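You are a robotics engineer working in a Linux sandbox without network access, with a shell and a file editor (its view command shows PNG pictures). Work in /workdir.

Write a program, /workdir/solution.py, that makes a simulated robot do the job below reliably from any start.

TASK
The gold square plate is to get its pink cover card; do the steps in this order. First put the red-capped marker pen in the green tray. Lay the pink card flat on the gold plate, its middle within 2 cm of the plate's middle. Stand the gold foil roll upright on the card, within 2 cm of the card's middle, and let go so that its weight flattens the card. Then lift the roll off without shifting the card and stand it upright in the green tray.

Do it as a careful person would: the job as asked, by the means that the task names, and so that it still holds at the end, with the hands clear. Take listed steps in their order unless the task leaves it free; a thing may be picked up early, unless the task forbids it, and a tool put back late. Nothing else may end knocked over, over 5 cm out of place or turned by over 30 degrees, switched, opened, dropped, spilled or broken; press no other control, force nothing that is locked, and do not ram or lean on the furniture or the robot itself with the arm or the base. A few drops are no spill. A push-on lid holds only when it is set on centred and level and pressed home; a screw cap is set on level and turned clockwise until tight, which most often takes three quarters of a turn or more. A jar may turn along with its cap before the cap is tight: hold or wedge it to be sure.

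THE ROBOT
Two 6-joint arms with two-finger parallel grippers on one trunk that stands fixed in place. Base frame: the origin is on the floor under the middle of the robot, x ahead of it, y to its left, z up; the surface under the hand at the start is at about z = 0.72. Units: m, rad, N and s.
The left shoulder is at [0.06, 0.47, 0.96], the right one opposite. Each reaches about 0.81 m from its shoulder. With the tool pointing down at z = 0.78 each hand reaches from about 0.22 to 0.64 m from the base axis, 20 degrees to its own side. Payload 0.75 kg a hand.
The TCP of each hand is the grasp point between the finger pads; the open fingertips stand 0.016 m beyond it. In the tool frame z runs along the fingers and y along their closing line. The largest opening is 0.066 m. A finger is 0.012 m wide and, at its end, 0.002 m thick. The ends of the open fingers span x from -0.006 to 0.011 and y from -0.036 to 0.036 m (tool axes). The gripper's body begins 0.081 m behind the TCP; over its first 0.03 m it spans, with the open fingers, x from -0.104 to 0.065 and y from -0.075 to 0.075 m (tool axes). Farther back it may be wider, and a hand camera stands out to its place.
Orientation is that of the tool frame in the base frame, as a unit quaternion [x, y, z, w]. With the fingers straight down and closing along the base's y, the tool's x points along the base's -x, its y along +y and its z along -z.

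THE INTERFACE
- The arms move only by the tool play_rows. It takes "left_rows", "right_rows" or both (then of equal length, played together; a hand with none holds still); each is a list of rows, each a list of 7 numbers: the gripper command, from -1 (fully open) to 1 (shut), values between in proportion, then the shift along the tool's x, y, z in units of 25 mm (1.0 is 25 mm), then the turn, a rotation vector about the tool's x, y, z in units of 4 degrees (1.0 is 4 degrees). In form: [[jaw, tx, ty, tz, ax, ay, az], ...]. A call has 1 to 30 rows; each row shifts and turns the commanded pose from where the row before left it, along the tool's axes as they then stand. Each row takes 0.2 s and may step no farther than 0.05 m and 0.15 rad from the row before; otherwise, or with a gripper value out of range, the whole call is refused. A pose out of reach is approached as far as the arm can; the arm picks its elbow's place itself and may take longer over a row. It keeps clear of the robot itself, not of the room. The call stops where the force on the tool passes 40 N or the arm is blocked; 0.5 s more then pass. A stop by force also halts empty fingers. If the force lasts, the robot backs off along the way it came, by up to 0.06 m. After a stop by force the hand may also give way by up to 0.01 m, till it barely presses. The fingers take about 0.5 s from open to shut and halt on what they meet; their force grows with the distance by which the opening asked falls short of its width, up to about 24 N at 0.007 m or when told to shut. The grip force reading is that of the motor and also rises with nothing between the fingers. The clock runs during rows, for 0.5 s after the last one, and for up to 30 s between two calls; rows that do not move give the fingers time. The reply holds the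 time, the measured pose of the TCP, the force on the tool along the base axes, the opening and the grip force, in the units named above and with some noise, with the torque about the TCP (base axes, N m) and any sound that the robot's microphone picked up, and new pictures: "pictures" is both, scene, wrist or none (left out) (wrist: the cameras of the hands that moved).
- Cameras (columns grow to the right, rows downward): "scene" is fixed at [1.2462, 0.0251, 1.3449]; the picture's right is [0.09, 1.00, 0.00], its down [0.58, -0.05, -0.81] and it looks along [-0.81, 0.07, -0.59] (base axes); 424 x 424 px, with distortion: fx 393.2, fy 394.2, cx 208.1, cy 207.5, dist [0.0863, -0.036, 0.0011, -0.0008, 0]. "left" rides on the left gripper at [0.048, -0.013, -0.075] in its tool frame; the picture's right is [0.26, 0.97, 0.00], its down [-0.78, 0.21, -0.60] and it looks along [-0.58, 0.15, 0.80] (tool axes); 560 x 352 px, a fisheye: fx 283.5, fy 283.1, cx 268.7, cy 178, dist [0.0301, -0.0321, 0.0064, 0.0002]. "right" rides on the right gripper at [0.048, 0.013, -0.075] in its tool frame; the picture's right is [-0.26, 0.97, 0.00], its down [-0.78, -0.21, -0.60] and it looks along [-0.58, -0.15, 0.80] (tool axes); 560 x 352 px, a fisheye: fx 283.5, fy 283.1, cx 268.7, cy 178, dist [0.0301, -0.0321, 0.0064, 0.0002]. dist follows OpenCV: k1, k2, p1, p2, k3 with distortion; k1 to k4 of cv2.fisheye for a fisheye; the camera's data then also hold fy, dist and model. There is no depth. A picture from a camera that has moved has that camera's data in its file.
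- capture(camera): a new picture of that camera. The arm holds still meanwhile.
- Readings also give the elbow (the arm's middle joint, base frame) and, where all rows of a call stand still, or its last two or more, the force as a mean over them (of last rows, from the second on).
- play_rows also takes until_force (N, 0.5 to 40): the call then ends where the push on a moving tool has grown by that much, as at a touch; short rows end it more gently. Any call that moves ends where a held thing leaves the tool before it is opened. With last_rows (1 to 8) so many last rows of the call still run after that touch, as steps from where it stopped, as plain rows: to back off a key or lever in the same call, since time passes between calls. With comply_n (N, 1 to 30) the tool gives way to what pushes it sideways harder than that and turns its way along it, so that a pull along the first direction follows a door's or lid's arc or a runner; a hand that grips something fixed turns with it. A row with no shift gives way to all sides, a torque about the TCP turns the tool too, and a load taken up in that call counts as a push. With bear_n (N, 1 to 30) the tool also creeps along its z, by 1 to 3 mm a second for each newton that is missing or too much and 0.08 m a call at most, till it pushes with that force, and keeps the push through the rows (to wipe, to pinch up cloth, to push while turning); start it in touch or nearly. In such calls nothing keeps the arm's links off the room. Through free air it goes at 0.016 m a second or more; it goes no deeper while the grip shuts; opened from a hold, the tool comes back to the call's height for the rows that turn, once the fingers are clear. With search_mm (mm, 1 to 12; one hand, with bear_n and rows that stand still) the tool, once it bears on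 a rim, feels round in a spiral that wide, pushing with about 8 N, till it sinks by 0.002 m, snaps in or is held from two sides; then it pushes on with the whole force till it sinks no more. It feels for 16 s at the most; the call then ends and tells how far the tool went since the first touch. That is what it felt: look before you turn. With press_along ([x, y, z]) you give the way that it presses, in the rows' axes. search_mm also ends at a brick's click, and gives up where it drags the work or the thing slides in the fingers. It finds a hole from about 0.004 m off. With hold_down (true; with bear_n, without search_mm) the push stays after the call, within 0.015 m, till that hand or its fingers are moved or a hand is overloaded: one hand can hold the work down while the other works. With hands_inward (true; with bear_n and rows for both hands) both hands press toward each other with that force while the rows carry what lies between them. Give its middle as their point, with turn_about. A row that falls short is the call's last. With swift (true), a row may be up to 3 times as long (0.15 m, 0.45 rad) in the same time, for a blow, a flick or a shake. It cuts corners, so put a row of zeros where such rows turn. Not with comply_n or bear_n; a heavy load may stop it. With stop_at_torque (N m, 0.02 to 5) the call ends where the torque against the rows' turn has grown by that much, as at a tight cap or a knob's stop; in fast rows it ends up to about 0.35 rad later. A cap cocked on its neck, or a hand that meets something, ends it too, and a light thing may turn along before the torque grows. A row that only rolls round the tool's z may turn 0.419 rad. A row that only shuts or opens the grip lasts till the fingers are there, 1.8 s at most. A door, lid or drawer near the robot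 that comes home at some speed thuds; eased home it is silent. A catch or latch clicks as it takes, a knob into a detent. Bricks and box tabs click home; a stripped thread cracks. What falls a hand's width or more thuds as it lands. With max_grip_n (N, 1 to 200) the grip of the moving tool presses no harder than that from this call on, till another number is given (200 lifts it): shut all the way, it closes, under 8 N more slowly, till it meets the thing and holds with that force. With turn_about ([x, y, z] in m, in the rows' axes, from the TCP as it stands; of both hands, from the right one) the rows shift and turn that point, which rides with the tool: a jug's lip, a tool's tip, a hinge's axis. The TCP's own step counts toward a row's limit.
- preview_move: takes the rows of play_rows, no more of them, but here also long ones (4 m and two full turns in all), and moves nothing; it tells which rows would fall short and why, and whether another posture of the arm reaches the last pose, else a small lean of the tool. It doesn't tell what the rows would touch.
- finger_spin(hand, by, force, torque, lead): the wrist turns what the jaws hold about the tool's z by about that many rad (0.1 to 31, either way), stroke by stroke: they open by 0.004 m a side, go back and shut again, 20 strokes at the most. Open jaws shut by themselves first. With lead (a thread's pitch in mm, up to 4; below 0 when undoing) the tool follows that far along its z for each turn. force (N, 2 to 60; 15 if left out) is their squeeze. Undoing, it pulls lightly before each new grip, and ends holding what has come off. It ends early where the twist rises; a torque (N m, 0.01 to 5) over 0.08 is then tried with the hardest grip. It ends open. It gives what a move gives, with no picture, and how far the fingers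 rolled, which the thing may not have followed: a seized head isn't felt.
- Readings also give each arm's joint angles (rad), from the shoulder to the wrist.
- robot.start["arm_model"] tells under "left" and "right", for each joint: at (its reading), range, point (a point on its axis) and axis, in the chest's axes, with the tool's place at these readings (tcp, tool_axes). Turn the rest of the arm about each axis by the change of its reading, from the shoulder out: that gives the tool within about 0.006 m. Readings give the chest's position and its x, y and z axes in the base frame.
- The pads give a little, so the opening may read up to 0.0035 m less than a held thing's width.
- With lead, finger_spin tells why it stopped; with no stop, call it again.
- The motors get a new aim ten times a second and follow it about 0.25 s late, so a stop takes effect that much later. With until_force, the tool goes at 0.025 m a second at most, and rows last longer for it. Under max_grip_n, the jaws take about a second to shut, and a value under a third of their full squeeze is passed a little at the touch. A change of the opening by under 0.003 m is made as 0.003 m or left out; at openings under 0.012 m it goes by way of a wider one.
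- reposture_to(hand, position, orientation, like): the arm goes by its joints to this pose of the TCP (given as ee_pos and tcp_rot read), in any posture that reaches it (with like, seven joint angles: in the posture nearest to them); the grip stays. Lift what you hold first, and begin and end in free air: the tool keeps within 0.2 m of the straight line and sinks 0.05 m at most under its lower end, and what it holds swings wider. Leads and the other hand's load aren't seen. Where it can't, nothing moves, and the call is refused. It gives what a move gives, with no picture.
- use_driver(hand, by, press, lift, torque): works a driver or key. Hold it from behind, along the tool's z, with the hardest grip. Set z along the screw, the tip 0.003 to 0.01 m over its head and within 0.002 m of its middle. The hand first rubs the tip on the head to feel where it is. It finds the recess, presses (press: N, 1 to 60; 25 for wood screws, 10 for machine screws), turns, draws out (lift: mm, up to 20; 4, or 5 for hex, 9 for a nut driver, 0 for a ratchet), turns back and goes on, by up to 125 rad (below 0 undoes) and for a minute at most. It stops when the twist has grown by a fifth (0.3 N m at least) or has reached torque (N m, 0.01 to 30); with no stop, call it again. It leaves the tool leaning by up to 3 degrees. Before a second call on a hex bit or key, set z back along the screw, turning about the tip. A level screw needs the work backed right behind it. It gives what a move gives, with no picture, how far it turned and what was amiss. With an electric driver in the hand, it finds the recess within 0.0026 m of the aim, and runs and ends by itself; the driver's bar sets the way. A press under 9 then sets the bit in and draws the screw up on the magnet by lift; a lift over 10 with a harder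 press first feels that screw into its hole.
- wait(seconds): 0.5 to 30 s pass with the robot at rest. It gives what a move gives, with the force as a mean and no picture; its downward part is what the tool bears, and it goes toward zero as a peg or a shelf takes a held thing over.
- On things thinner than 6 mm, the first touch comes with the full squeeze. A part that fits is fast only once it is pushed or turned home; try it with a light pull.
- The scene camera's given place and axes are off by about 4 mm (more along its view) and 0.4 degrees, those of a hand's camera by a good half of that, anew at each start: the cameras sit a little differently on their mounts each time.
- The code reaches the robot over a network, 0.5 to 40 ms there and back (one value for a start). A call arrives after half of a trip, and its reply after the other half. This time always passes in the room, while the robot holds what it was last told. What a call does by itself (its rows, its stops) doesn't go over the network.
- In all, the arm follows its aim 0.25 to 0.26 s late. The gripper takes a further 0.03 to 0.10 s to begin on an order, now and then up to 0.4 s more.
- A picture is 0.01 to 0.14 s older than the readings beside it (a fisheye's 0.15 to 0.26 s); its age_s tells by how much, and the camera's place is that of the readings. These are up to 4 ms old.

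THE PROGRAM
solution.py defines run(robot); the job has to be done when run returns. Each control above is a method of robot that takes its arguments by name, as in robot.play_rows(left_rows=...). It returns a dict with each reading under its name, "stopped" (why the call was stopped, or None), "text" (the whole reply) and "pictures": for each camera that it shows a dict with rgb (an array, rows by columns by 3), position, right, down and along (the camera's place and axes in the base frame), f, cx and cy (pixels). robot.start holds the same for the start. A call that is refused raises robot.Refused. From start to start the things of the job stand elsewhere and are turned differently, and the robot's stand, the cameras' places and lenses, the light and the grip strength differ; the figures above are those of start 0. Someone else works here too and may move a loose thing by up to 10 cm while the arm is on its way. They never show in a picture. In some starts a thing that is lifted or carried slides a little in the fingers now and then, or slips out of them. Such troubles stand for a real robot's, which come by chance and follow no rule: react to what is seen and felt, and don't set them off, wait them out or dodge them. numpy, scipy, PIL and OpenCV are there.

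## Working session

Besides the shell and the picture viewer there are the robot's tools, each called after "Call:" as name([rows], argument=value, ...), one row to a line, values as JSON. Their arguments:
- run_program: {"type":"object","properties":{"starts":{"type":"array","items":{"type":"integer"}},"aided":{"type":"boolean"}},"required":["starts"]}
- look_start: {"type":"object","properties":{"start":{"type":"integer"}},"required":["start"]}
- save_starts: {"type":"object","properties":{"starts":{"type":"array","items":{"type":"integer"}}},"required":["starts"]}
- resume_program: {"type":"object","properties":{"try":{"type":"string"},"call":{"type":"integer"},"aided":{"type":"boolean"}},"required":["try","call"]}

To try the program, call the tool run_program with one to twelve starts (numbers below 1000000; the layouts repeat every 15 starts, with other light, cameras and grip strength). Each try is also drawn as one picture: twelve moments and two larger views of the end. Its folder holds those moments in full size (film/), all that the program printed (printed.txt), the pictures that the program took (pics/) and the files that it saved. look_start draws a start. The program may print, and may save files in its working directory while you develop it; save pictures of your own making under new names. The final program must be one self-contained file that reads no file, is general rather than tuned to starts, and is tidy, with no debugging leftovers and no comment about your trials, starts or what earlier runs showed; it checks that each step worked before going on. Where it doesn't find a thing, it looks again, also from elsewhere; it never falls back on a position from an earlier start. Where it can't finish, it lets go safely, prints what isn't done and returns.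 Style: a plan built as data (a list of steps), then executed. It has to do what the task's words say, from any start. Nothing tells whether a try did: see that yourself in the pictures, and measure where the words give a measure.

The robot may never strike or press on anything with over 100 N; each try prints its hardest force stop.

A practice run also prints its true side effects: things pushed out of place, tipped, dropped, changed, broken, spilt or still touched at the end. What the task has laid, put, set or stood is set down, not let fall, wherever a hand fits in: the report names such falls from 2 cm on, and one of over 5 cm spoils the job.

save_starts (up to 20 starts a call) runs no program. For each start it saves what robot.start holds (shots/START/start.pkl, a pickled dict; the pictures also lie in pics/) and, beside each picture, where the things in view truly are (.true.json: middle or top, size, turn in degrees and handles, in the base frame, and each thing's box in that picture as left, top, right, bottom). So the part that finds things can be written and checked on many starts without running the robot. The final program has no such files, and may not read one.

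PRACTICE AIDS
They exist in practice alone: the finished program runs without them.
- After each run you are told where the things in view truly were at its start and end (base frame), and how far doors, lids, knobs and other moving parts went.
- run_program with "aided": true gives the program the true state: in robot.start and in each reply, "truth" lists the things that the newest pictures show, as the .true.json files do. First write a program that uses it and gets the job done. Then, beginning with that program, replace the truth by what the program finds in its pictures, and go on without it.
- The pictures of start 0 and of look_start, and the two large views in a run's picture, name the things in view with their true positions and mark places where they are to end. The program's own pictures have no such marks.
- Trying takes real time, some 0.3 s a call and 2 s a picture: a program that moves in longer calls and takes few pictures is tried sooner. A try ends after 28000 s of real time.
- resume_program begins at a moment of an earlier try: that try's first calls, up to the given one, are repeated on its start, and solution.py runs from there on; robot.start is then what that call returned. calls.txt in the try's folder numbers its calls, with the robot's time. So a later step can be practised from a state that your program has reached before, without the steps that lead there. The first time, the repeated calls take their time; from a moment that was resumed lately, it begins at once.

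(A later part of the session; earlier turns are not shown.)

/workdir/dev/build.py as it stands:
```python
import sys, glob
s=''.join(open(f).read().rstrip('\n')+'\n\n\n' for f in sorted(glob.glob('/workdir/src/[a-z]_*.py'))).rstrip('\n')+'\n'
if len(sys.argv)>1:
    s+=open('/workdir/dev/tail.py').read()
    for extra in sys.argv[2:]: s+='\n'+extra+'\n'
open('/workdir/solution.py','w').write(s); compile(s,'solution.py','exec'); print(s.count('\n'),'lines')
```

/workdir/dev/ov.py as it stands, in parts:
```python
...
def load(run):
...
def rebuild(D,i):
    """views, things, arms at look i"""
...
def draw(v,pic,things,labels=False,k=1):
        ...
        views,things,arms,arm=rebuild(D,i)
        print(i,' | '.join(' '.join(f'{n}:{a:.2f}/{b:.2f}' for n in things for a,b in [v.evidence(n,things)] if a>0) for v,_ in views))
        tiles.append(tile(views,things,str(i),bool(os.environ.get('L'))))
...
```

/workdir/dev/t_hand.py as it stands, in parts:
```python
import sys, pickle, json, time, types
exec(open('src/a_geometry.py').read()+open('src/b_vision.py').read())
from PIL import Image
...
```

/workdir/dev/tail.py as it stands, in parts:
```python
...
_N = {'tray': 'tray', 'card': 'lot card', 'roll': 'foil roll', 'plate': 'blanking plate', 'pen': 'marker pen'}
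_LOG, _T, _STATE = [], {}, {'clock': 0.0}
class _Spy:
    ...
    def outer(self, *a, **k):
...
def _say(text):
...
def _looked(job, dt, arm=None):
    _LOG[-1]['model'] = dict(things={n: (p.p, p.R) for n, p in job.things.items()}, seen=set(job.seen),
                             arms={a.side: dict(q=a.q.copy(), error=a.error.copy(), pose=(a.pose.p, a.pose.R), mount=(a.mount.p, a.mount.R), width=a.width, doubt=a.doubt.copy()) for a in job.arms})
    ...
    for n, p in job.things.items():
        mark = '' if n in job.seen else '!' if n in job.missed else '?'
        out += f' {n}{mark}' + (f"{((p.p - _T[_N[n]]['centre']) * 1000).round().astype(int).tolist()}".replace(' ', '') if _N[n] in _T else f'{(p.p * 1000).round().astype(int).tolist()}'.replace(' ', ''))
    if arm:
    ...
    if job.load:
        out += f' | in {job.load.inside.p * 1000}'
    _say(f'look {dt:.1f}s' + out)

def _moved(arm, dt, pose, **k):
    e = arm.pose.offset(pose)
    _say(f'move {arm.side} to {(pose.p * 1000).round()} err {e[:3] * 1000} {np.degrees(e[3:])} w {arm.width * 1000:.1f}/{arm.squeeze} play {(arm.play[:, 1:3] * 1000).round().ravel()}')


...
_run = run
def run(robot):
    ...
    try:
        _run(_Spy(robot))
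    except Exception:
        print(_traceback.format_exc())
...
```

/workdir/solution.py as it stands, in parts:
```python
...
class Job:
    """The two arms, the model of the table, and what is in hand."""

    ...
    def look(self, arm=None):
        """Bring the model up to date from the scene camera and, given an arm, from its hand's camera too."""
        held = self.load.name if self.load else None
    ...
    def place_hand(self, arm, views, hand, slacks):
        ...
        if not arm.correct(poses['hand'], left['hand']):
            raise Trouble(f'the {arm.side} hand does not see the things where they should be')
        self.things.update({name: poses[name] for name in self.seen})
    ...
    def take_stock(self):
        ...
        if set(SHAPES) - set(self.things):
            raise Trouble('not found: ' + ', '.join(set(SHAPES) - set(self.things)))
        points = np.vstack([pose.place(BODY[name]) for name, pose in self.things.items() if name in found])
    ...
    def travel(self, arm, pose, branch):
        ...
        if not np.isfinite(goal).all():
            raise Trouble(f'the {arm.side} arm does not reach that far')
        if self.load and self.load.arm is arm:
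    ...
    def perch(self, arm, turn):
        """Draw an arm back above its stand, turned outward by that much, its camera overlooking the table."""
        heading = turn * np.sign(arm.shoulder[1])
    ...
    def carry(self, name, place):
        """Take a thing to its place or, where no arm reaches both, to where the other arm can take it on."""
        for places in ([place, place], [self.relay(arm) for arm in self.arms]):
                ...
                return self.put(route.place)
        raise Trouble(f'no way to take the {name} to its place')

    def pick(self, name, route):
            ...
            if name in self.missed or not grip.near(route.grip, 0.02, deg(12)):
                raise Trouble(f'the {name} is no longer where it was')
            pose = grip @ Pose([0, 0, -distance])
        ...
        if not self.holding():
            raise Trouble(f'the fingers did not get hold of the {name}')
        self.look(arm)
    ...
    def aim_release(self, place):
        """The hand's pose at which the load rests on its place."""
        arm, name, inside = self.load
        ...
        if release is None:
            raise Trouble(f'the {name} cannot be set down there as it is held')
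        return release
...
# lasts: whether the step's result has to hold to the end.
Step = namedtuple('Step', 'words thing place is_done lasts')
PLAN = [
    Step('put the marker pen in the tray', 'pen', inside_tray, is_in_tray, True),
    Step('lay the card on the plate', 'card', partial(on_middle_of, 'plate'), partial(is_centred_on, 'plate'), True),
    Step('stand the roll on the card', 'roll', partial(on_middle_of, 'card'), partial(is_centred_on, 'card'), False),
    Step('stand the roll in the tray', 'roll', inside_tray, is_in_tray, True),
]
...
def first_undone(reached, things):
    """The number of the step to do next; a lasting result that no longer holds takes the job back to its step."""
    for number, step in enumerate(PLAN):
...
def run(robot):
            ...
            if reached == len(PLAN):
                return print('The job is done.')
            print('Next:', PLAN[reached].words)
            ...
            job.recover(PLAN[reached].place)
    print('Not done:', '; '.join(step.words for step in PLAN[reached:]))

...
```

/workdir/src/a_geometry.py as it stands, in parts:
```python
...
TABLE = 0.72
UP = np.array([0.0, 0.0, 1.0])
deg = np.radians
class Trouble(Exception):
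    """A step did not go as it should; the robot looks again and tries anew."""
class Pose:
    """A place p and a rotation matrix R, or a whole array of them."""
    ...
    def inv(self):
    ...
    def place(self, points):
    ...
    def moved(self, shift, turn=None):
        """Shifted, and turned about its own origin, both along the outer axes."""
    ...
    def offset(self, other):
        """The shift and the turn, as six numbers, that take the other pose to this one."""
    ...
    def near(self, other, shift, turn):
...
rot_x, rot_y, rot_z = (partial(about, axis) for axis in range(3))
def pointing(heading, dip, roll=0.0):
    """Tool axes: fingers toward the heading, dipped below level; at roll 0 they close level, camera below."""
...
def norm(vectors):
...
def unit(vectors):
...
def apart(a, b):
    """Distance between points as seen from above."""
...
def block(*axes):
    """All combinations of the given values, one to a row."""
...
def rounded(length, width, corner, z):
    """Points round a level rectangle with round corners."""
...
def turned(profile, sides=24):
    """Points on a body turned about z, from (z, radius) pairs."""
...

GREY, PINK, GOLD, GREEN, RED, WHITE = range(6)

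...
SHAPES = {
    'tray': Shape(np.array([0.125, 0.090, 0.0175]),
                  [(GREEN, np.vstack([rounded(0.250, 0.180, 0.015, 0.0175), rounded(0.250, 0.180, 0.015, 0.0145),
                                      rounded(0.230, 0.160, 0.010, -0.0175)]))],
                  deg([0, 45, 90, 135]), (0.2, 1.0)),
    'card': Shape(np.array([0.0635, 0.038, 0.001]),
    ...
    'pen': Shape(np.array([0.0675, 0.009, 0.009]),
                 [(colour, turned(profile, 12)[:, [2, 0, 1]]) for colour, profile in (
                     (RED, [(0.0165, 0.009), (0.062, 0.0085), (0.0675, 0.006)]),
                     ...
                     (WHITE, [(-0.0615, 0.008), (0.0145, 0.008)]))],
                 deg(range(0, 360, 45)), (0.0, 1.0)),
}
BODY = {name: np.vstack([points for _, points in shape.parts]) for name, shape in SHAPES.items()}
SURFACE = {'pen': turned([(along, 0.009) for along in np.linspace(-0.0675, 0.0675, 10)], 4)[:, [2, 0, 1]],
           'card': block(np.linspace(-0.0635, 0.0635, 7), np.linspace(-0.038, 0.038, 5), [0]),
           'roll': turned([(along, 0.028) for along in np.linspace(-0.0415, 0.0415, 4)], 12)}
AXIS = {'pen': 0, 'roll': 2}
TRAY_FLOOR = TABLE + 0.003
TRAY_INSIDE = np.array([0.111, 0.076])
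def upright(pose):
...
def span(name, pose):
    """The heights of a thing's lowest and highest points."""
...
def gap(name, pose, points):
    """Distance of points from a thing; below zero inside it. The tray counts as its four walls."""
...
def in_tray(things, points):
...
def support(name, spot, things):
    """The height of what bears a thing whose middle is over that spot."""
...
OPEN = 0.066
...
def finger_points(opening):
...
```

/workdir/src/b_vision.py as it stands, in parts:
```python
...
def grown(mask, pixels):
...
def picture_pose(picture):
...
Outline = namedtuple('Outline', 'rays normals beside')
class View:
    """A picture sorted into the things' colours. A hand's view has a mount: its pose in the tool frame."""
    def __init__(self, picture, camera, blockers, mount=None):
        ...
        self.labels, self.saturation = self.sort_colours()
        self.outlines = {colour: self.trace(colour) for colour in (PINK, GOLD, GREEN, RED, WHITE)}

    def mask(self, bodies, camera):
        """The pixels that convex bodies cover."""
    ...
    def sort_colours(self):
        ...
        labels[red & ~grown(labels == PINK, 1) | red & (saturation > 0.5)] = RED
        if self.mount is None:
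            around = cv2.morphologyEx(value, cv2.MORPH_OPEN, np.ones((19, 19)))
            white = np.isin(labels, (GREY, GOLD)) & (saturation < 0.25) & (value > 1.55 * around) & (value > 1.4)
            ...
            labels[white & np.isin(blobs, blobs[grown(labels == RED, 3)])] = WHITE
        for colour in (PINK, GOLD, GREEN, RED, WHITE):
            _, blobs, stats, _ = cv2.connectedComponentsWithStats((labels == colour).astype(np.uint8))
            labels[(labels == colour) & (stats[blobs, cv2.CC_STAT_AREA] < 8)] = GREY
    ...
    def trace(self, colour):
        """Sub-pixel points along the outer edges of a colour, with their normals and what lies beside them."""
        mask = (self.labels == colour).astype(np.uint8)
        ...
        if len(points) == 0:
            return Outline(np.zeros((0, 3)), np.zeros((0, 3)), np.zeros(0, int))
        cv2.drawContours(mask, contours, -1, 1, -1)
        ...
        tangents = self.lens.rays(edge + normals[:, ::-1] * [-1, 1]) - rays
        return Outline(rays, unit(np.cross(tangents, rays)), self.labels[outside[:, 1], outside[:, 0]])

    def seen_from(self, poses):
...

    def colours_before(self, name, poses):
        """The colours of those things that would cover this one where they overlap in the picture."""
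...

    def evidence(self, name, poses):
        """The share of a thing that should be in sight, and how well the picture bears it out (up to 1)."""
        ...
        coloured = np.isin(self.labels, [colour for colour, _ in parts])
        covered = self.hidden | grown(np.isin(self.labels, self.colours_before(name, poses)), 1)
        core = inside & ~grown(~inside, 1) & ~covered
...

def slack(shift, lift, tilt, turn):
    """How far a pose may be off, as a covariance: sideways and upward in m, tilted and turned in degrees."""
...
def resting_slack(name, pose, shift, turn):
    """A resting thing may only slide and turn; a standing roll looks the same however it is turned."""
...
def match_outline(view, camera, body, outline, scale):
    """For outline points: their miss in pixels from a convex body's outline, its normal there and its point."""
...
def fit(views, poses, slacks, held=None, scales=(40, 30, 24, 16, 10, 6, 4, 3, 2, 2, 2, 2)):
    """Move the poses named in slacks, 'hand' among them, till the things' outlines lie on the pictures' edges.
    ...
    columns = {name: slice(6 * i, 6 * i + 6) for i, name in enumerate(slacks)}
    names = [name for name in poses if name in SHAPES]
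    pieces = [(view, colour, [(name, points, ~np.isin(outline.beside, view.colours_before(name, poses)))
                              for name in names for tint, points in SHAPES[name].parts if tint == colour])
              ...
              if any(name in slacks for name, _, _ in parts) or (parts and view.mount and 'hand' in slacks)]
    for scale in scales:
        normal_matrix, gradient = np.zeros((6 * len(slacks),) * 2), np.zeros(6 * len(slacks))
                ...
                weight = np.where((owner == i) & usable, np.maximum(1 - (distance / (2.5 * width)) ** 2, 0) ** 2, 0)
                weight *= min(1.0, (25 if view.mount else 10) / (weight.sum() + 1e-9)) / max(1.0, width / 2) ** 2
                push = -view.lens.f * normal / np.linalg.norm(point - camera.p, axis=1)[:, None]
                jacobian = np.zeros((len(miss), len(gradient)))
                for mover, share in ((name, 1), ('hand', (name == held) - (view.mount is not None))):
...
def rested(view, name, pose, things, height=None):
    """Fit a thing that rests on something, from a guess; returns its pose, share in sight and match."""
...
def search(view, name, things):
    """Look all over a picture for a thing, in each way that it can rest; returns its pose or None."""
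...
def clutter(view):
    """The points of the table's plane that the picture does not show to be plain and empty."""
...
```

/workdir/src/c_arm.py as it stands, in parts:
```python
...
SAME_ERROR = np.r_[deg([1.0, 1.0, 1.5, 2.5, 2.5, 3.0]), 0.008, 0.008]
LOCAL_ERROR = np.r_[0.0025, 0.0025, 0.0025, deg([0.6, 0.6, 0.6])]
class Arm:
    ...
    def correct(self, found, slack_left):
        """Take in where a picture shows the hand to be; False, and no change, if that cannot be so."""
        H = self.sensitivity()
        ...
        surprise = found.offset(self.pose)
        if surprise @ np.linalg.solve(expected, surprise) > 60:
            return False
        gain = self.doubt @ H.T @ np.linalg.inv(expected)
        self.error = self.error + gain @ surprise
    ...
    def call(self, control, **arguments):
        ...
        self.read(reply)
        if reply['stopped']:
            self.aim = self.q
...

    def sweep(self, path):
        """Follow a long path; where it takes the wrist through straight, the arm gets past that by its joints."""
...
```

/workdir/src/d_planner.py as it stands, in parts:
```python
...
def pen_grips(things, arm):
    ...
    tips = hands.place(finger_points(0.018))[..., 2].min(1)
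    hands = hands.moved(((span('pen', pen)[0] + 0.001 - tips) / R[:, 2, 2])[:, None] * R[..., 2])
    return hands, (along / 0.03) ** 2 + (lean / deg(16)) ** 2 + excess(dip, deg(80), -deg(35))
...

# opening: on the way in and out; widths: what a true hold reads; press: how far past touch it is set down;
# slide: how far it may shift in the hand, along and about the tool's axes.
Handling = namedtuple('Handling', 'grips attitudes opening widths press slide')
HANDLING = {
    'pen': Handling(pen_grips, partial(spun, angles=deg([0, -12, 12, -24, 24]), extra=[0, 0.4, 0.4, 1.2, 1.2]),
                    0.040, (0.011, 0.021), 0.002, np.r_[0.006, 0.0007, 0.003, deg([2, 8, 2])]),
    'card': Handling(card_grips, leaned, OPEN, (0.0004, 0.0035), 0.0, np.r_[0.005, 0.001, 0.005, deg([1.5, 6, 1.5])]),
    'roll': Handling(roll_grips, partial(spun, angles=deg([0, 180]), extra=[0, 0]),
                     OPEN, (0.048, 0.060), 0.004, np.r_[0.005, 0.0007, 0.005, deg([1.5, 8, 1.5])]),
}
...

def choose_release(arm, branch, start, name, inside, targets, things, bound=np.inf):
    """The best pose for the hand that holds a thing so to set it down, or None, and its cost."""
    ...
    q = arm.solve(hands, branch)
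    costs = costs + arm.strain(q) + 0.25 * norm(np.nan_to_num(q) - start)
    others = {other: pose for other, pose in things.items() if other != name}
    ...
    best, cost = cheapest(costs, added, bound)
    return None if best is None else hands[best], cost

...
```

View /workdir/pics/ov.png

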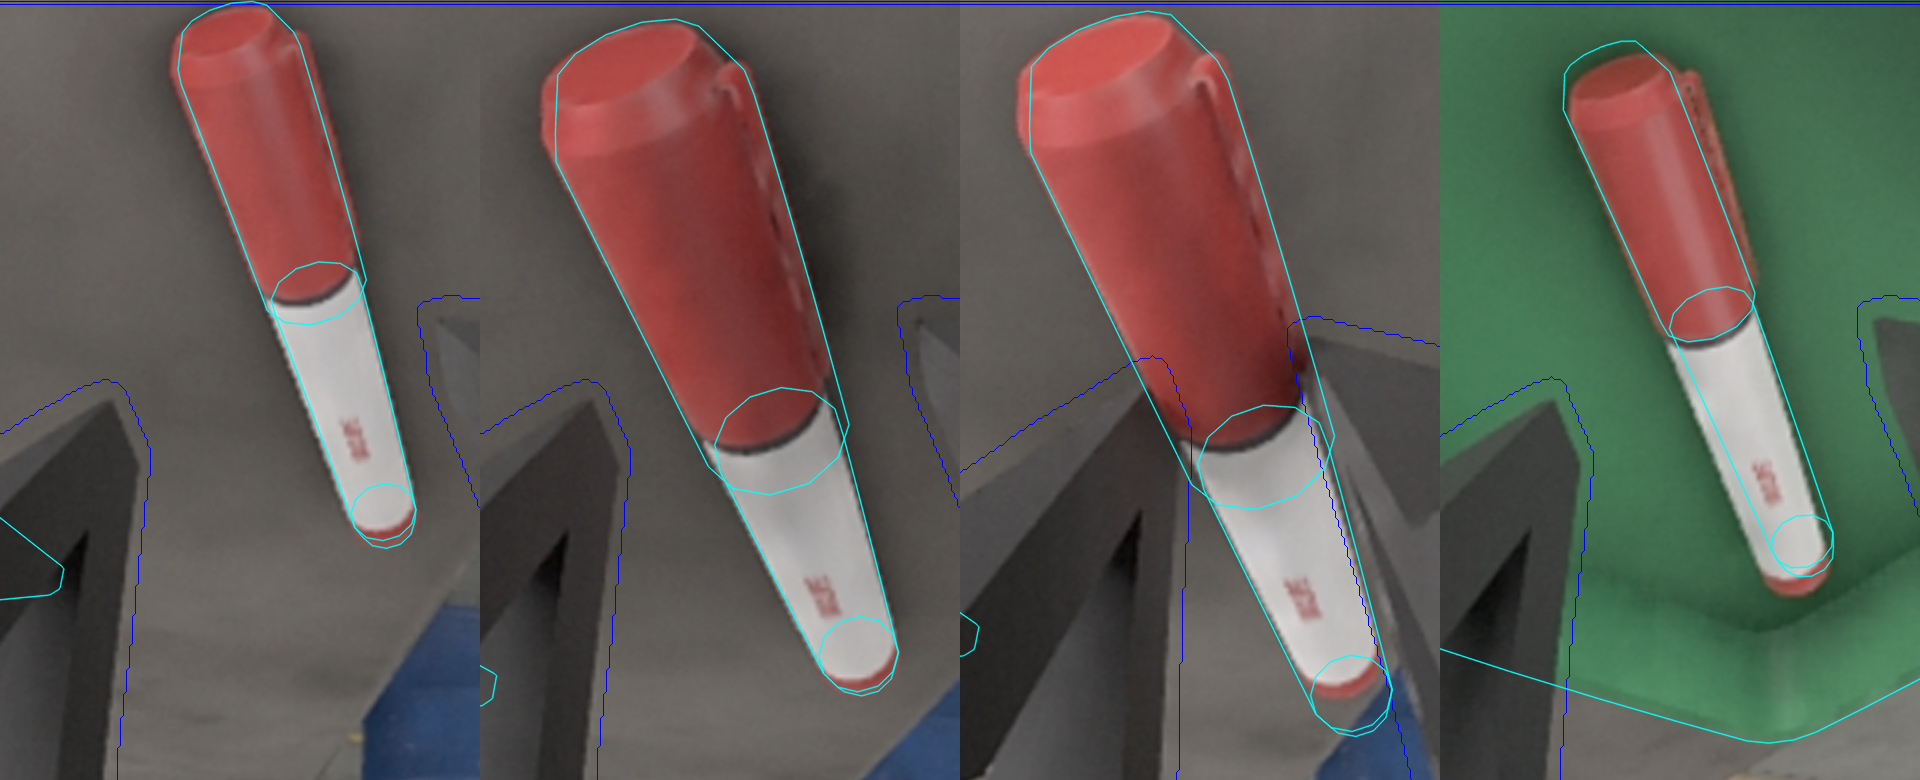

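```bash
cd /workdir && python3 - <<'EOF'
p='src/b_vision.py'; s=open(p).read()
old=s[s.index("        if self.mount is None:\n            around"):s.index("        for colour in (PINK, GOLD, GREEN, RED, WHITE):\n            _, blobs")]
s=s.replace(old,'''        around = cv2.morphologyEx(value, cv2.MORPH_OPEN, np.ones((71, 71) if self.mount else (19, 19)))
        white = np.isin(labels, (GREY, GOLD)) & (saturation < 0.25) & (value > 1.55 * around) & (value > 1.4)
        _, blobs = cv2.connectedComponents(white.astype(np.uint8))
        labels[white & np.isin(blobs, blobs[grown(labels == RED, 6 if self.mount else 3)])] = WHITE
''')
s=s.replace('"""Sub-pixel points along the outer edges of a colour, with their normals and what lies beside them."""','"""Sub-pixel points along the outer edges of a colour, with their normals and the pixels beside them."""')
s=s.replace("return Outline(np.zeros((0, 3)), np.zeros((0, 3)), np.zeros(0, int))","return None")
s=s.replace("self.labels[outside[:, 1], outside[:, 0]])","(outside[:, 1], outside[:, 0]))")
old=s[s.index("    def colours_before"):s.index("    def evidence")]
s=s.replace(old,'''    def cover(self, name, poses):
        """The pixels that show something which would hide this thing."""
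        camera, own = self.seen_from(poses), poses[name]
        cover = np.zeros(self.lens.shape, bool)
        for other in set(poses) & set(SHAPES) - {name}:
            pose, colour = poses[other], SHAPES[other].parts[0][0]
            sights = np.array([own.p, pose.p]) - camera.p
            sizes = norm(np.array([SHAPES[name].half, SHAPES[other].half])) / norm(sights)
            if norm(np.subtract(*unit(sights))) > sizes.sum() or colour == SHAPES[name].parts[0][0]:
                continue
            if other == 'tray' and in_tray(poses, own.p):
                cover |= (self.labels == colour) & ~self.mask([pose.place(TRAY_MOUTH)], camera)
            elif pose.p[2] > span(name, own)[1] or (np.diff(norm(sights)) < 0 and own.p[2] < span(other, pose)[1]):
                cover |= np.isin(self.labels, [tint for tint, _ in SHAPES[other].parts])
        return cover

''')
s=s.replace("grown(np.isin(self.labels, self.colours_before(name, poses)), 1)","grown(self.cover(name, poses), 1)")
old=s[s.index("    pieces = [(view, colour, [(name"):s.index("    for scale in scales:")]
s=s.replace(old,'''    pieces = []
    for view, colour in itertools.product(views, COLOURS):
        parts = [(name, points) for name in poses if name in SHAPES for tint, points in SHAPES[name].parts
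                 if tint == colour]
        if view.outlines[colour] and any(name in slacks for name, _ in parts):
            beside = view.outlines[colour].beside
            pieces.append((view, colour, [(name, points, ~view.cover(name, poses)[beside]) for name, points in parts]))
''')
s=s.replace("    names = [name for name in poses if name in SHAPES]\n","")
old=s[s.index("                weight *= min(1.0, (25"):s.index("                jacobian = np.zeros((len(miss)")]
s=s.replace(old,'''                magnified = view.lens.f / norm(point - camera.p)
                weight *= min(1.0, (8 if view.mount else 2) / (weight.sum() + 1e-9))
                weight /= max(1.0, width / 4) ** 2 + (SHAPE_ERROR * magnified) ** 2
                push = -normal * magnified[:, None]
''')
s=s.replace("(PINK, GOLD, GREEN, RED, WHITE)","COLOURS")
s=s.replace("def slack(shift","SHAPE_ERROR = 0.0006\n\n\ndef slack(shift")
open(p,'w').write(s)
p='src/a_geometry.py'; s=open(p).read()
s=s.replace("GREY, PINK, GOLD, GREEN, RED, WHITE = range(6)","GREY = 0\nCOLOURS = PINK, GOLD, GREEN, RED, WHITE = range(1, 6)")
s=s.replace("TRAY_FLOOR = TABLE + 0.003","TRAY_FLOOR = TABLE + 0.004\nTRAY_MOUTH = rounded(0.228, 0.158, 0.010, 0.0175)")
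open(p,'w').write(s)
EOF
cat > dev/penshape.py <<'EOF'
exec(open('/workdir/dev/ov.py').read().split("if __name__")[0])
from scipy.optimize import minimize
D=load('007'); cases=[]
for i in (7,11,15,18,22,25,43):
    views,things,arms,arm=rebuild(D,i); cases.append((views[1],{'pen':things['pen']}))
def setshape(x):
    a,b,c,d,e,f,g=x/1000
    parts=[(RED,[(a,g),(b,g),(0.0675,c)]),(RED,[(-0.0675,f),(d,e)]),(WHITE,[(d,e),(a-0.002,e)])]
    SHAPES['pen']=SHAPES['pen']._replace(parts=[(k,turned(p,24)[:,[2,0,1]]) for k,p in parts])
def cost(x,show=False):
    setshape(x); tot=0; T=[]
    for (v,pic),P in cases:
        F=fit([v],P,{'pen':slack(0.01,0.01,10,10)},scales=(16,10,6,4,3,3,3))[0]
        for col in (RED,WHITE):
            if v.outlines[col] is None: continue
            d=np.min([match_outline(v,v.camera,F['pen'].place(b),v.outlines[col],3)[1] for k,b in SHAPES['pen'].parts if k==col],0)
            tot+=np.log1p(np.minimum(d,5)**2).sum()
        if show: T.append(draw(v,pic,F,k=3)[0:780,520:1000]); print(F['pen'].offset(P['pen'])*1000)
    if show: Image.fromarray(np.hstack(T[2:5]+T[-1:])).save('pics/ov.png')
    return tot
x0=np.array([20,63,6.8,-61.5,8.5,7.5,9.])
r=minimize(cost,x0,method='Powell',options=dict(maxfev=500,xtol=0.1,ftol=0.002)); print(r.x,r.fun,cost(x0)); cost(r.x,True)
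EOF
time python3 dev/penshape.py
```

```text
[ 25.9  63.5   6.9 -57.6   8.    7.8   8.9] 3920.7470243871876 4590.607095115393
[ -2.2   6.2   0.5 -97.7   1.  -32.6]
[ -0.2  -3.3   5.3 -69.5 -23.4 -23.1]
[ -0.1  -1.5   2.8 -41.3 -33.1 -15.4]
[ 0.3  1.5 -1.4 -4.9 16.8  0.7]
[  1.3   1.8  -5.  -71.7  11.9 -20.9]
[ -1.6   0.6  -1.9 -46.4  63.4  30.1]
[  1.2  -1.1   9.9 -56.8 -51.8 -55.4]
real	0m13.847s
user	0m14.026s
sys	0m0.431s
```

View /workdir/pics/ov.png

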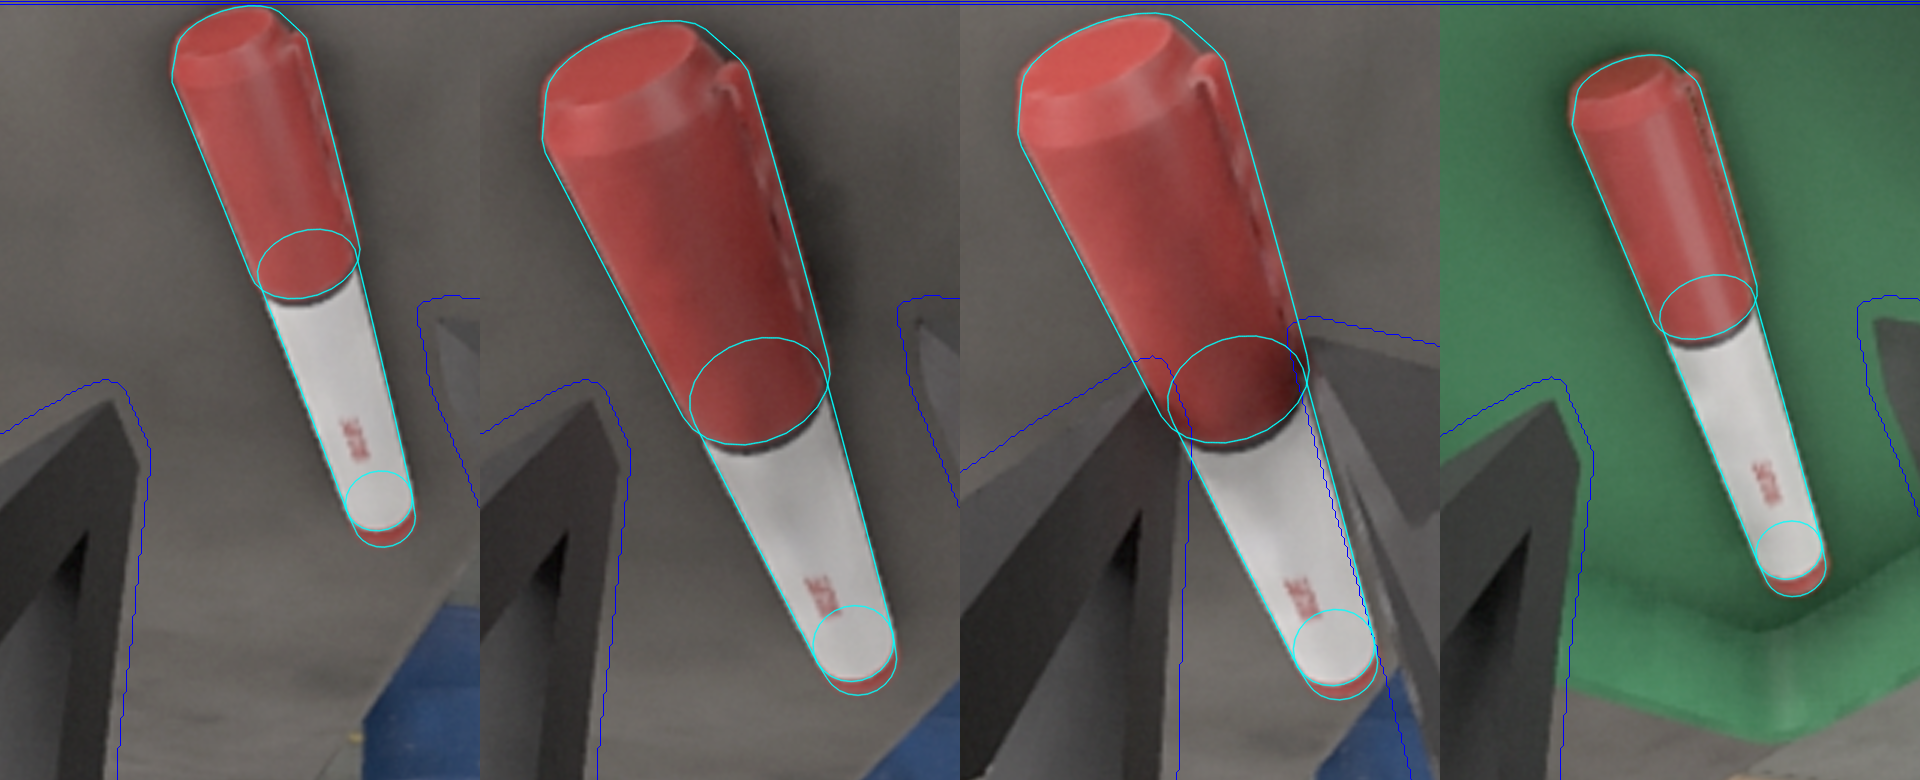

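```bash
cd /workdir && cat > dev/penshape.py <<'EOF'
exec(open('/workdir/dev/ov.py').read().split("if __name__")[0])
from scipy.optimize import minimize
import json
N={'tray':'tray','card':'lot card','roll':'foil roll','plate':'blanking plate','pen':'marker pen'}
D=load('007'); cases=[]
T={t['name']:t for t in D['start']['truth']}
P0={n:Pose(T[N[n]]['centre'],rot_z(deg(T[N[n]]['yaw']))) for n in N}
for i in (7,11,15,18):
    views,things,arms,arm=rebuild(D,i); cases.append((views[1],{**P0,'hand':arm.pose.moved([0.003,-0.011,0])}))
for s in range(0,60):
    st=pickle.load(open(f'shots/{s}/start.pkl','rb')); rb=types.SimpleNamespace(start=st)
    T={t['name']:t for t in json.load(open(f'shots/{s}/pics/000_scene.true.json'))['things']}
    P={n:Pose(T[N[n]]['centre'],rot_z(deg(T[N[n]]['yaw']))) for n in N}
    for side in ('left','right'):
        a=Arm(rb,side); pic=st['pictures'][side]; v=View(pic,a.pose@a.mount,a.bodies()[:4],a.mount)
        if v.evidence('pen',P)[0]<0.9: continue
        F=fit([v],{**P,'hand':a.pose},{'hand':slack(0.01,0.01,4,4),'pen':slack(0.001,1e-5,0.01,1)})[0]
        ev={n:v.evidence(n,F) for n in N}
        if ev['pen'][0]>0.95 and ev['pen'][1]>0.6 and sum(e[0]>0.4 and e[1]>0.7 for e in ev.values())>=3: cases.append(((v,pic),{**P,'hand':F['hand']}))
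print(len(cases))
def setshape(x):
    a,b,c,d,e,f,g,h=x/1000
    parts=[(RED,[(a,g),(b,g),(0.0675,c)]),(RED,[(-0.0675,f),(d,e)]),(WHITE,[(d,e),(a-0.002,e)])]
    parts=[(k,turned(p,24)[:,[2,0,1]]) for k,p in parts]
    parts[0]=(RED,np.vstack([parts[0][1],block((0.024,0.061),(g*np.sign(h)+h,),(-0.002,0.002))]))
    SHAPES['pen']=SHAPES['pen']._replace(parts=parts)
def cost(x,sel,show=False):
    setshape(x); tot=0; T=[]
    for (v,pic),P in sel:
        F=fit([v],P,{'hand':slack(0.01,0.01,3,3),**{n:slack(0.0005,1e-5,0.01,0.5) for n in N}},scales=(10,6,4,3,2,2))[0]
        for col in (RED,WHITE):
            if v.outlines[col] is None: continue
            d=np.min([match_outline(v,v.seen_from(F),F['pen'].place(b),v.outlines[col],3)[1] for k,b in SHAPES['pen'].parts if k==col],0)
            tot+=np.log1p(np.minimum(d,5)**2).sum()
        if show: T.append(draw(v,pic,F,k=3)[0:780,520:1000]); print(F['pen'].offset(P['pen'])*1000)
    if show: Image.fromarray(np.hstack(T[:4])).save('pics/ov.png')
    return tot
for h in (-1.5,0.01,1.5): print(h,[round(cost(np.array([20,63,6.8,-60,8.3,7.8,9.,h]),[c])) for c in cases[:22]])
for sel,h in ((cases[4:20],0.01),(cases[:4],1.5),(cases[:4],-1.5)):
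    x0=np.array([20,63,6.8,-60,8.3,7.8,9.,h])
    r=minimize(cost,x0,args=(sel,),method='Powell',options=dict(maxfev=250,xtol=0.1,ftol=0.002)); print(r.x,r.fun,cost(x0,sel))
EOF
time python3 dev/penshape.py
```

```text
23
-1.5 [662, 669, 647, 654, 209, 42, 46, 66, 73, 67, 95, 54, 63, 58, 82, 50, 115, 122, 40, 31, 29, 216]
0.01 [722, 730, 738, 752, 203, 52, 59, 79, 66, 83, 111, 70, 64, 72, 103, 59, 121, 126, 54, 43, 41, 211]
1.5 [725, 739, 767, 792, 212, 61, 59, 91, 74, 91, 110, 68, 58, 74, 102, 57, 138, 134, 53, 32, 41, 227]
[ 20.3  63.3   6.5 -60.    8.5   7.7   8.7  -1.8] 1179.037199763241 1364.108108564581
[ 20.1  63.5   7.5 -60.3   8.7   9.1   9.3  -1.5] 2543.369908470883 3023.948961052775
[ 20.3  63.3   7.2 -59.1   8.6   8.4   9.1  -1.6] 2540.6563864480177 2631.4867334244054
real	1m54.896s
user	1m58.131s
sys	0m1.601s
```

```bash
cd /workdir && python3 - <<'EOF'
p='src/a_geometry.py'; s=open(p).read()
old=s[s.index("                 [(colour, turned(profile, 12)"):s.index("                 deg(range(0, 360, 45))")]
s=s.replace(old,'''                 [(RED, np.vstack([turned([(0.0203, 0.009), (0.0633, 0.009), (0.0675, 0.007)], 16)[:, [2, 0, 1]],
                                   block((0.024, 0.061), [-0.0106], (-0.002, 0.002))])),
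                  (RED, turned([(-0.0675, 0.008), (-0.060, 0.0086)], 16)[:, [2, 0, 1]]),
                  (WHITE, turned([(-0.060, 0.0086), (0.0183, 0.0086)], 16)[:, [2, 0, 1]])],
''')
open(p,'w').write(s)

p='src/c_arm.py'; s=open(p).read()
s=s.replace('''    def sweep(self, path):''','''    def touch_down(self, pose, depth):
        """Sink toward the pose by small steps till the hand is borne up, or has passed it by that depth."""
        lags = []
        for height in np.arange(0.009, -depth - 0.001, -0.003):
            self.move(pose.moved(height * UP), free=False)
            lags.append(self.pose.p[2] - pose.p[2] - height)
            if lags[-1] - min(lags) > 0.0025:
                break

    def sweep(self, path):''')
s=s.replace('''        if surprise @ np.linalg.solve(expected, surprise) > 60:
            return False''','''        if surprise @ np.linalg.solve(expected, surprise) > 60:
            self.doubt = self.doubt + np.diag(np.r_[SAME_ERROR, LOCAL_ERROR] ** 2) / 4
            return False''')
s=s.replace('False, and no change, if that cannot be so.','False, and more doubt, if that is hard to believe.')
open(p,'w').write(s)

p='src/d_planner.py'; s=open(p).read()
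s=s.replace("span('pen', pen)[0] + 0.001 - tips","span('pen', pen)[0] + 0.002 - tips")
s=s.replace("press: how far past touch it is set down;","feel: how far past its place it feels for a touch;")
s=s.replace("opening widths press slide","opening widths feel slide")
s=s.replace("(0.011, 0.021), 0.002,","(0.011, 0.022), 0.009,").replace("(0.048, 0.060), 0.004,","(0.048, 0.060), 0.012,")
s=s.replace("def choose_release(arm, branch, start, name, inside, targets, things, bound=np.inf):","def choose_release(arm, branch, start, name, inside, targets, things, bound=np.inf, inertia=0.25):")
s=s.replace("arm.strain(q) + 0.25 * norm(np.nan_to_num(q) - start)","arm.strain(q) + inertia * norm(np.nan_to_num(q) - start)")
open(p,'w').write(s)
EOF
cat > src/e_job.py <<'EOF'
# ---------------------------------------------------------------- seeing and handling the things

# gripped, inside: the thing's pose in the tool frame as the jaws closed, and as last seen.
Load = namedtuple('Load', 'arm name gripped inside')
ROLL_TOP = TABLE + 2 * SHAPES['roll'].half[2]


class Job:
    """The two arms, the model of the table, and what is in hand."""

    def __init__(self, robot):
        self.robot, self.arms = robot, [Arm(robot, side) for side in ('left', 'right')]
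        self.things, self.doubtful, self.load = {}, set(SHAPES), None
        self.footprints, self.busy = np.zeros((0, 3)), None

    def other(self, arm):
        return self.arms[arm is self.arms[0]]

    # ---- looking

    def scene_view(self):
        picture = self.robot.capture(camera='scene')['pictures']['scene']
        return View(picture, picture_pose(picture), [body for arm in self.arms for body in arm.bodies()])

    def hand_view(self, arm):
        picture = self.robot.capture(camera=arm.side)['pictures'][arm.side]
        arm.find_mount(picture)
        return View(picture, arm.pose @ arm.mount, arm.bodies()[:4] + self.other(arm).bodies(), arm.mount)

    def track(self, name, views):
        """Whether a resting thing shows near where it was or, if it is gone from there, anywhere else."""
        old = self.things.get(name)
        for view in views if old else ():
            pose, share, match = rested(view, name, old, self.things, ROLL_TOP if old.p[2] > ROLL_TOP else None)
            if share > 0.2 and match > 0.65:
                self.things[name] = old if view.mount and pose.near(old, 0.02, deg(15)) else pose
                return True
            share, match = view.evidence(name, self.things)
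            if share > 0.4 and match < 0.3:
                self.doubtful.add(name)
        for view in views if name in self.doubtful else ():
            pose = search(view, name, self.things)
            if pose:
                share, match = views[0].evidence(name, {**self.things, name: pose})
                if share < 0.4 or match > 0.2:
                    self.things[name] = pose
                    return True
        return False

    def infer_hidden(self):
        """The name of the thing that the card must be lying on, put under the card unless it is there already."""
        card = self.things['card']
        name = 'roll' if card.p[2] > ROLL_TOP else 'plate'
        under = name in self.things and gap('card', card, np.r_[self.things[name].p[:2], card.p[2]]) < 0
        if not under and (name == 'roll' or name in self.doubtful):
            self.things[name], under = Pose([*card.p[:2], TABLE + SHAPES[name].half[2]], card.R), True
        return name if under else None

    def look(self, arm=None):
        """Bring the model up to date from the scene camera and, given an arm, from its hand's camera too."""
        hand, doubt = arm.expected() if arm else (None, None)
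        views = [self.scene_view()] + ([self.hand_view(arm)] if arm else [])
        held = self.load.name if self.load else None
        if held:
            self.things[held] = self.load.arm.pose @ self.load.gripped
        seen = {name for name in SHAPES if name != held and self.track(name, views)}
        if 'card' in seen and not {'roll', 'plate'} <= seen | {held}:
            seen |= {self.infer_hidden()} - {None}
        self.doubtful -= seen
        if arm:
            slacks = {name: resting_slack(name, pose, 0.006, 3) for name, pose in self.things.items()}
            if held:
                slacks[held] = np.diag(HANDLING[held].slide ** 2)
            poses, left = fit(views, {**self.things, 'hand': hand}, {**slacks, 'hand': doubt}, held)
            if not arm.correct(poses['hand'], left['hand']):
                raise Trouble(f'the {arm.side} hand does not see the things where they should be')
            self.things.update({name: poses[name] for name in self.things if name in seen or name == held})
            if held:
                self.load = self.load._replace(inside=poses['hand'].inv() @ poses[held])
        return views[0]

    def take_stock(self):
        """Draw the arms back and look; while a thing's place is in doubt, look again from elsewhere."""
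        for arm in self.arms:
            self.perch(arm, 0)
        self.busy = clutter(self.look())
        for turn, arm in itertools.product(deg([-35, 0, -65, 35]), self.arms):
            if self.doubtful:
                self.perch(arm, turn)
                self.look(arm)
                self.perch(arm, 0)
        if self.doubtful:
            raise Trouble('not found: ' + ', '.join(self.doubtful))
        points = np.vstack([pose.place(BODY[name]) for name, pose in self.things.items()])
        self.footprints = np.vstack([self.footprints, points[points[:, 2] < TABLE + 0.012]])

    # ---- moving about

    def travel(self, arm, pose, branch):
        goal, things, load = arm.solve(pose, branch), self.things, np.zeros((0, 3))
        if not np.isfinite(goal).all():
            raise Trouble(f'the {arm.side} arm does not reach that far')
        if self.load:
            things = {name: pose for name, pose in things.items() if name != self.load.name}
            load = self.load.inside.place(SURFACE[self.load.name])
        arm.sweep(choose_path(arm, goal, things, load))

    def perch(self, arm, turn):
        """Draw an arm back above its stand, turned outward by that much, its camera overlooking the table."""
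        heading = turn * np.sign(arm.shoulder[1])
        spot = arm.shoulder * [1, 1, 0] + rot_z(heading) @ [0.25, 0, 1.0]
        pose = Pose(spot, pointing(heading, np.pi / 2))
        if not pose.near(arm.pose, 0.05, deg(15)):
            self.travel(arm, pose, 1)
        arm.set_opening(OPEN)

    def relay(self, arm):
        return partial(within_reach_of, self.other(arm), self.footprints, self.busy)

    # ---- taking and setting down

    def carry(self, name, place):
        """Take a thing to its place or, where no arm reaches both, to where the other arm can take it on."""
        for places in ([place, place], [self.relay(arm) for arm in self.arms]):
            routes = [choose_route(arm, name, goal, self.things) for arm, goal in zip(self.arms, places)]
            if any(routes):
                route = min(filter(None, routes), key=lambda route: route.cost)
                self.pick(name, route)
                return self.put(route.place)
        raise Trouble(f'no way to take the {name} to its place')

    def pick(self, name, route):
        arm, approach = route.arm, route.grip @ Pose([0, 0, -APPROACH])
        self.travel(arm, approach, route.branch)
        try:
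            self.grip(name, route)
        except Trouble:
            arm.set_opening(HANDLING[name].opening)
            arm.move(approach)
            raise
        self.doubtful.add(name)
        arm.move(arm.pose.moved(HOVER * UP), step=0.01)
        self.check_load()

    def grip(self, name, route):
        """Close in on a thing by stages, looking before each, and shut the jaws on it."""
        arm, hold = route.arm, self.things[name].inv() @ route.grip
        for distance, within in ((APPROACH, 0.008), (0.045, 0.003), (0.0, 0.002), (0.0, 0.002)):
            self.look(arm)
            grip = self.things[name] @ hold
            if name in self.doubtful or not grip.near(route.grip, 0.02, deg(12)):
                raise Trouble(f'the {name} is no longer where it was')
            pose = grip @ Pose([0, 0, -distance])
            if not pose.near(arm.pose, within, deg(4)):
                arm.move(pose, step=0.01, within=within, opening=HANDLING[name].opening)
        inside = seated(name, arm.pose.inv() @ self.things[name])
        arm.set_opening(0.0, rows=3)
        if not holds(arm, name):
            raise Trouble(f'the fingers did not get hold of the {name}')
        self.load = Load(arm, name, inside, inside)

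    def check_load(self):
        if not holds(self.load.arm, self.load.name):
            raise Trouble(f'the {self.load.name} has slipped out')
        self.look(self.load.arm)

    def aim_release(self, place, inertia):
        """The hand's pose at which the load rests on its place."""
        arm, name, _, inside = self.load
        targets = HANDLING[name].attitudes(*place(self.things, name, arm), things=self.things)
        release, _ = choose_release(arm, arm.branch, arm.q, name, inside, targets, self.things, inertia=inertia)
        if release is None:
            raise Trouble(f'the {name} cannot be set down there as it is held')
        return release

    def put(self, place):
        """Carry the load to just over its place, aim again from there, and set it down."""
        arm, release = self.load.arm, self.aim_release(place, 0.25)
        for _ in range(5):
            self.travel(arm, release.moved(HOVER * UP), arm.branch)
            self.check_load()
            release = self.aim_release(place, 4.0)
            if release.moved(HOVER * UP).near(arm.pose, 0.015, deg(10)):
                return self.set_down(release)
        raise Trouble(f'the place for the {self.load.name} does not stay put')

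    def set_down(self, release):
        """Lower the load till it is borne, open as far as the fingertips stay clear, and draw the hand back."""
        arm, name, _, inside = self.load
        arm.move(release.moved(0.015 * UP), step=0.008, within=0.002)
        arm.touch_down(release, HANDLING[name].feel)
        pose = arm.pose @ inside
        floor = support(name, pose.p, self.things) + 0.004
        openings = np.linspace(min(arm.width + 0.012, OPEN), HANDLING[name].opening, 20)
        clear = [opening for opening in openings if arm.pose.place(finger_points(opening))[:, 2].min() > floor]
        self.things[name], self.load = Pose(pose.p, rot_z(0 if name == 'roll' else pose.yaw)), None
        arm.set_opening(max(clear, default=openings[0]), rows=4)
        arm.move(backed_off(name, arm.pose, 0.065), step=0.008)
        self.look(arm)

    def unload(self, place):
        """After trouble, set down what is still in hand: on its place, on empty table, or else right below."""
        for goal in (place, 'table', 'below'):
            if self.load and not holds(self.load.arm, self.load.name):
                self.load = None
            if not self.load:
                return
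            arm, name, _, inside = self.load
            try:
                if goal == 'below':
                    pose = arm.pose @ inside
                    self.set_down(arm.pose.moved((support(name, pose.p, self.things) - span(name, pose)[0]) * UP))
                else:
                    self.put(self.relay(arm) if goal == 'table' else goal)
            except Trouble as trouble:
                print(trouble)


def holds(arm, name):
    least, most = HANDLING[name].widths
    return arm.opening == 0 and least < arm.width < most


# ---------------------------------------------------------------- the plan

def is_in_tray(name, things):
    ends = things[name].place(np.outer([-1, 1], SHAPES[name].half * np.eye(3)[AXIS[name]]))
    return in_tray(things, ends).all() and (name != 'roll' or upright(things[name]))


def is_centred_on(bearer, name, things):
    pose, below = things[name], things[bearer]
    return apart(pose.p, below.p) < 0.013 and abs(span(name, pose)[0] - span(bearer, below)[1]) < 0.005 and upright(pose)


# lasts: whether the step's result has to hold to the end.
Step = namedtuple('Step', 'words thing place is_done lasts')
PLAN = [
    Step('put the marker pen in the tray', 'pen', inside_tray, is_in_tray, True),
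    Step('lay the card on the plate', 'card', partial(on_middle_of, 'plate'), partial(is_centred_on, 'plate'), True),
    Step('stand the roll on the card', 'roll', partial(on_middle_of, 'card'), partial(is_centred_on, 'card'), False),
    Step('stand the roll in the tray', 'roll', inside_tray, is_in_tray, True),
]
ATTEMPTS = 16


def first_undone(reached, things):
    """The number of the step to do next; a lasting result that no longer holds takes the job back to its step."""
    for number, step in enumerate(PLAN):
        if (step.lasts or number >= reached) and not step.is_done(step.thing, things):
            return number
    return len(PLAN)


def run(robot):
    job, reached = Job(robot), 0
    for _ in range(ATTEMPTS):
        try:
            job.take_stock()
            reached = first_undone(reached, job.things)
            if reached == len(PLAN):
                return print('The job is done.')
            print('Next:', PLAN[reached].words)
            job.carry(PLAN[reached].thing, PLAN[reached].place)
        except Trouble as trouble:
            print(trouble)
            job.unload(PLAN[reached].place)
    print('Not done:', '; '.join(step.words for step in PLAN[reached:]))
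EOF
python3 - <<'EOF'
p='/workdir/dev/tail.py'; s=open(p).read()
s=s.replace("seen=set(job.seen)","doubtful=set(job.doubtful), load=job.load and (job.load.name, job.load.gripped.p, job.load.gripped.R)")
s=s.replace("mark = '' if n in job.seen else '!' if n in job.missed else '?'","mark = '!' if n in job.doubtful else ''")
s=s.replace("out += f' | in {job.load.inside.p * 1000}'","e = job.load.inside.offset(job.load.gripped); n = job.load.name\n        out += f' | slid {e[:3] * 1000} {np.degrees(e[3:])}' + (f\" tilt {_T[_N[n]]['tilt']}\" if _N[n] in _T else '')")
s=s.replace("def _moved(arm, dt, pose, **k):\n","def _moved(arm, dt, pose, **k):\n    if k == dict(free=False):\n        return _say(f'  sink {pose.p[2] * 1000:.0f} err {(arm.pose.p - pose.p) * 1000}')\n")
s=s.replace("    try:\n        _run(_Spy(robot))","    try:\n        _run(_Spy(robot))")
s=s.replace('''            if reply['stopped']:''','''            if len(_LOG) > 420:
                raise RuntimeError('too many calls')
            if reply['stopped']:''')
open(p,'w').write(s)
EOF
sed -i 's/for a,b in \[v.evidence(n,things)\]/for a,b in [v.evidence(n,things)]/' dev/ov.py
python3 dev/build.py dev "ATTEMPTS = 9"; python3 dev/t_scene.py 0 60 | awk '{print}' | cut -c1-200 | grep -E "NONE|^(0|1|2|3|4|5|6|7|8|9) "
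```

```text
1430 lines
0 0.6s [5.6 4.4]  | tray  0.4  1.3  0  -0d 1.00 0.97 | card -1.5 -0.3 -0  -0d 1.00 1.00 | plate  0.0  0.4  0   0d 1.00 1.00 | pen  4.3 -1.3 -0   0d 1.00 0.96 | roll -1.7  0.0  0  -0d 0.48 0.97
1 0.6s [-3.3 11.6]  | tray  0.0 -5.4  0  -0d 1.00 0.95 | card  0.3  2.3 -0   0d 1.00 1.00 | plate -1.2  0.0  0  -0d 1.00 1.00 | pen -1.6 -1.5 -0  -1d 1.00 0.97 | roll  1.3  0.6  0   0d 0.48 0.96
2 0.6s [0.3 5.9]  | tray  0.0 -2.7  0  -1d 1.00 1.00 | card -0.1  2.5 -0  -0d 1.00 1.00 | plate  1.3  0.0  0  -0d 1.00 1.00 | pen -0.9 -0.3 -0  -1d 1.00 0.96 | roll  0.1  2.7  0  -0d 0.55 0.98
3 0.8s [3.9 0.1]  | tray  1.1  0.5  0  -0d 1.00 1.00 | card -0.7  0.0 -0   1d 1.00 0.99 | plate  0.0 -0.2  0   1d 0.90 0.99 | pen  2.1  0.5 -0  -1d 1.00 0.97 | roll -0.5 -0.7  0  -0d 0.40 0.98
4 0.4s [-1.5  9.3]  | tray  3.7  0.0  0   1d 1.00 1.00 | card -1.1 -0.4 -0   1d 1.00 0.99 | plate  1.3 -1.2  0  -0d 1.00 1.00 | pen  0.0  0.8 -0  -0d 1.00 0.96 | roll -0.8  0.4  0   0d 0.39 0.95
5 0.4s [-8.7 12.2]  | tray  3.4 -5.1  0  -0d 1.00 1.00 | card -1.1  5.5 -0  -1d 1.00 1.00 | plate -0.3  0.0  0   0d 1.00 1.00 | pen  0.5 -0.4 -0  -1d 1.00 0.96 | roll  0.0  4.9  0   0d 0.37 0.95
6 0.5s [ 7.6 -4.6]  | tray  0.0  3.2  0   0d 1.00 1.00 | card -0.7 -1.5 -0  -0d 1.00 1.00 | plate  0.0  0.0  0  -0d 1.00 1.00 | pen  3.2  1.4 -0  -1d 1.00 0.95 | roll -0.7 -0.9  0   0d 0.34 0.98
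7 0.6s [-3.4  2.1]  | tray -1.7  0.5  0  -1d 1.00 1.00 | card  0.2  0.0 -0  -0d 1.00 1.00 | plate -1.6  0.2  0  -1d 1.00 1.00 | pen  1.8 -1.8 -0 -180d 1.00 0.95 | roll  0.0 -0.2  0   0d 0.38 0.97
8 0.6s [ 3.5 -3.3]  | tray  1.6  3.1  0   0d 1.00 1.00 | card -2.9 -0.7 -0   0d 1.00 1.00 | plate  0.0  0.2  0   0d 1.00 1.00 | pen  1.1 -4.3 -0   1d 1.00 0.94 | roll -3.7  0.0  0  -0d 0.44 0.97
9 0.6s [12.3  7.8]  | tray  0.0 -1.9  0   0d 1.00 1.00 | card -0.9  0.0 -0   0d 1.00 0.99 | plate  0.3 -0.3  0   1d 0.54 0.94 | pen  2.9  0.8 -0  -0d 1.00 0.97 | roll -0.6  0.1  0  -0d 0.46 0.97
51 0.6s [ 0.2 -0.8]  | roll NONE | tray  0.4 -1.2  0   0d 1.00 1.00 | card -0.4  0.7 -0   0d 1.00 1.00 | plate -0.7 -0.1  0  -0d 1.00 1.00 | pen  1.7  0.1 -0  -0d 1.00 0.97
```

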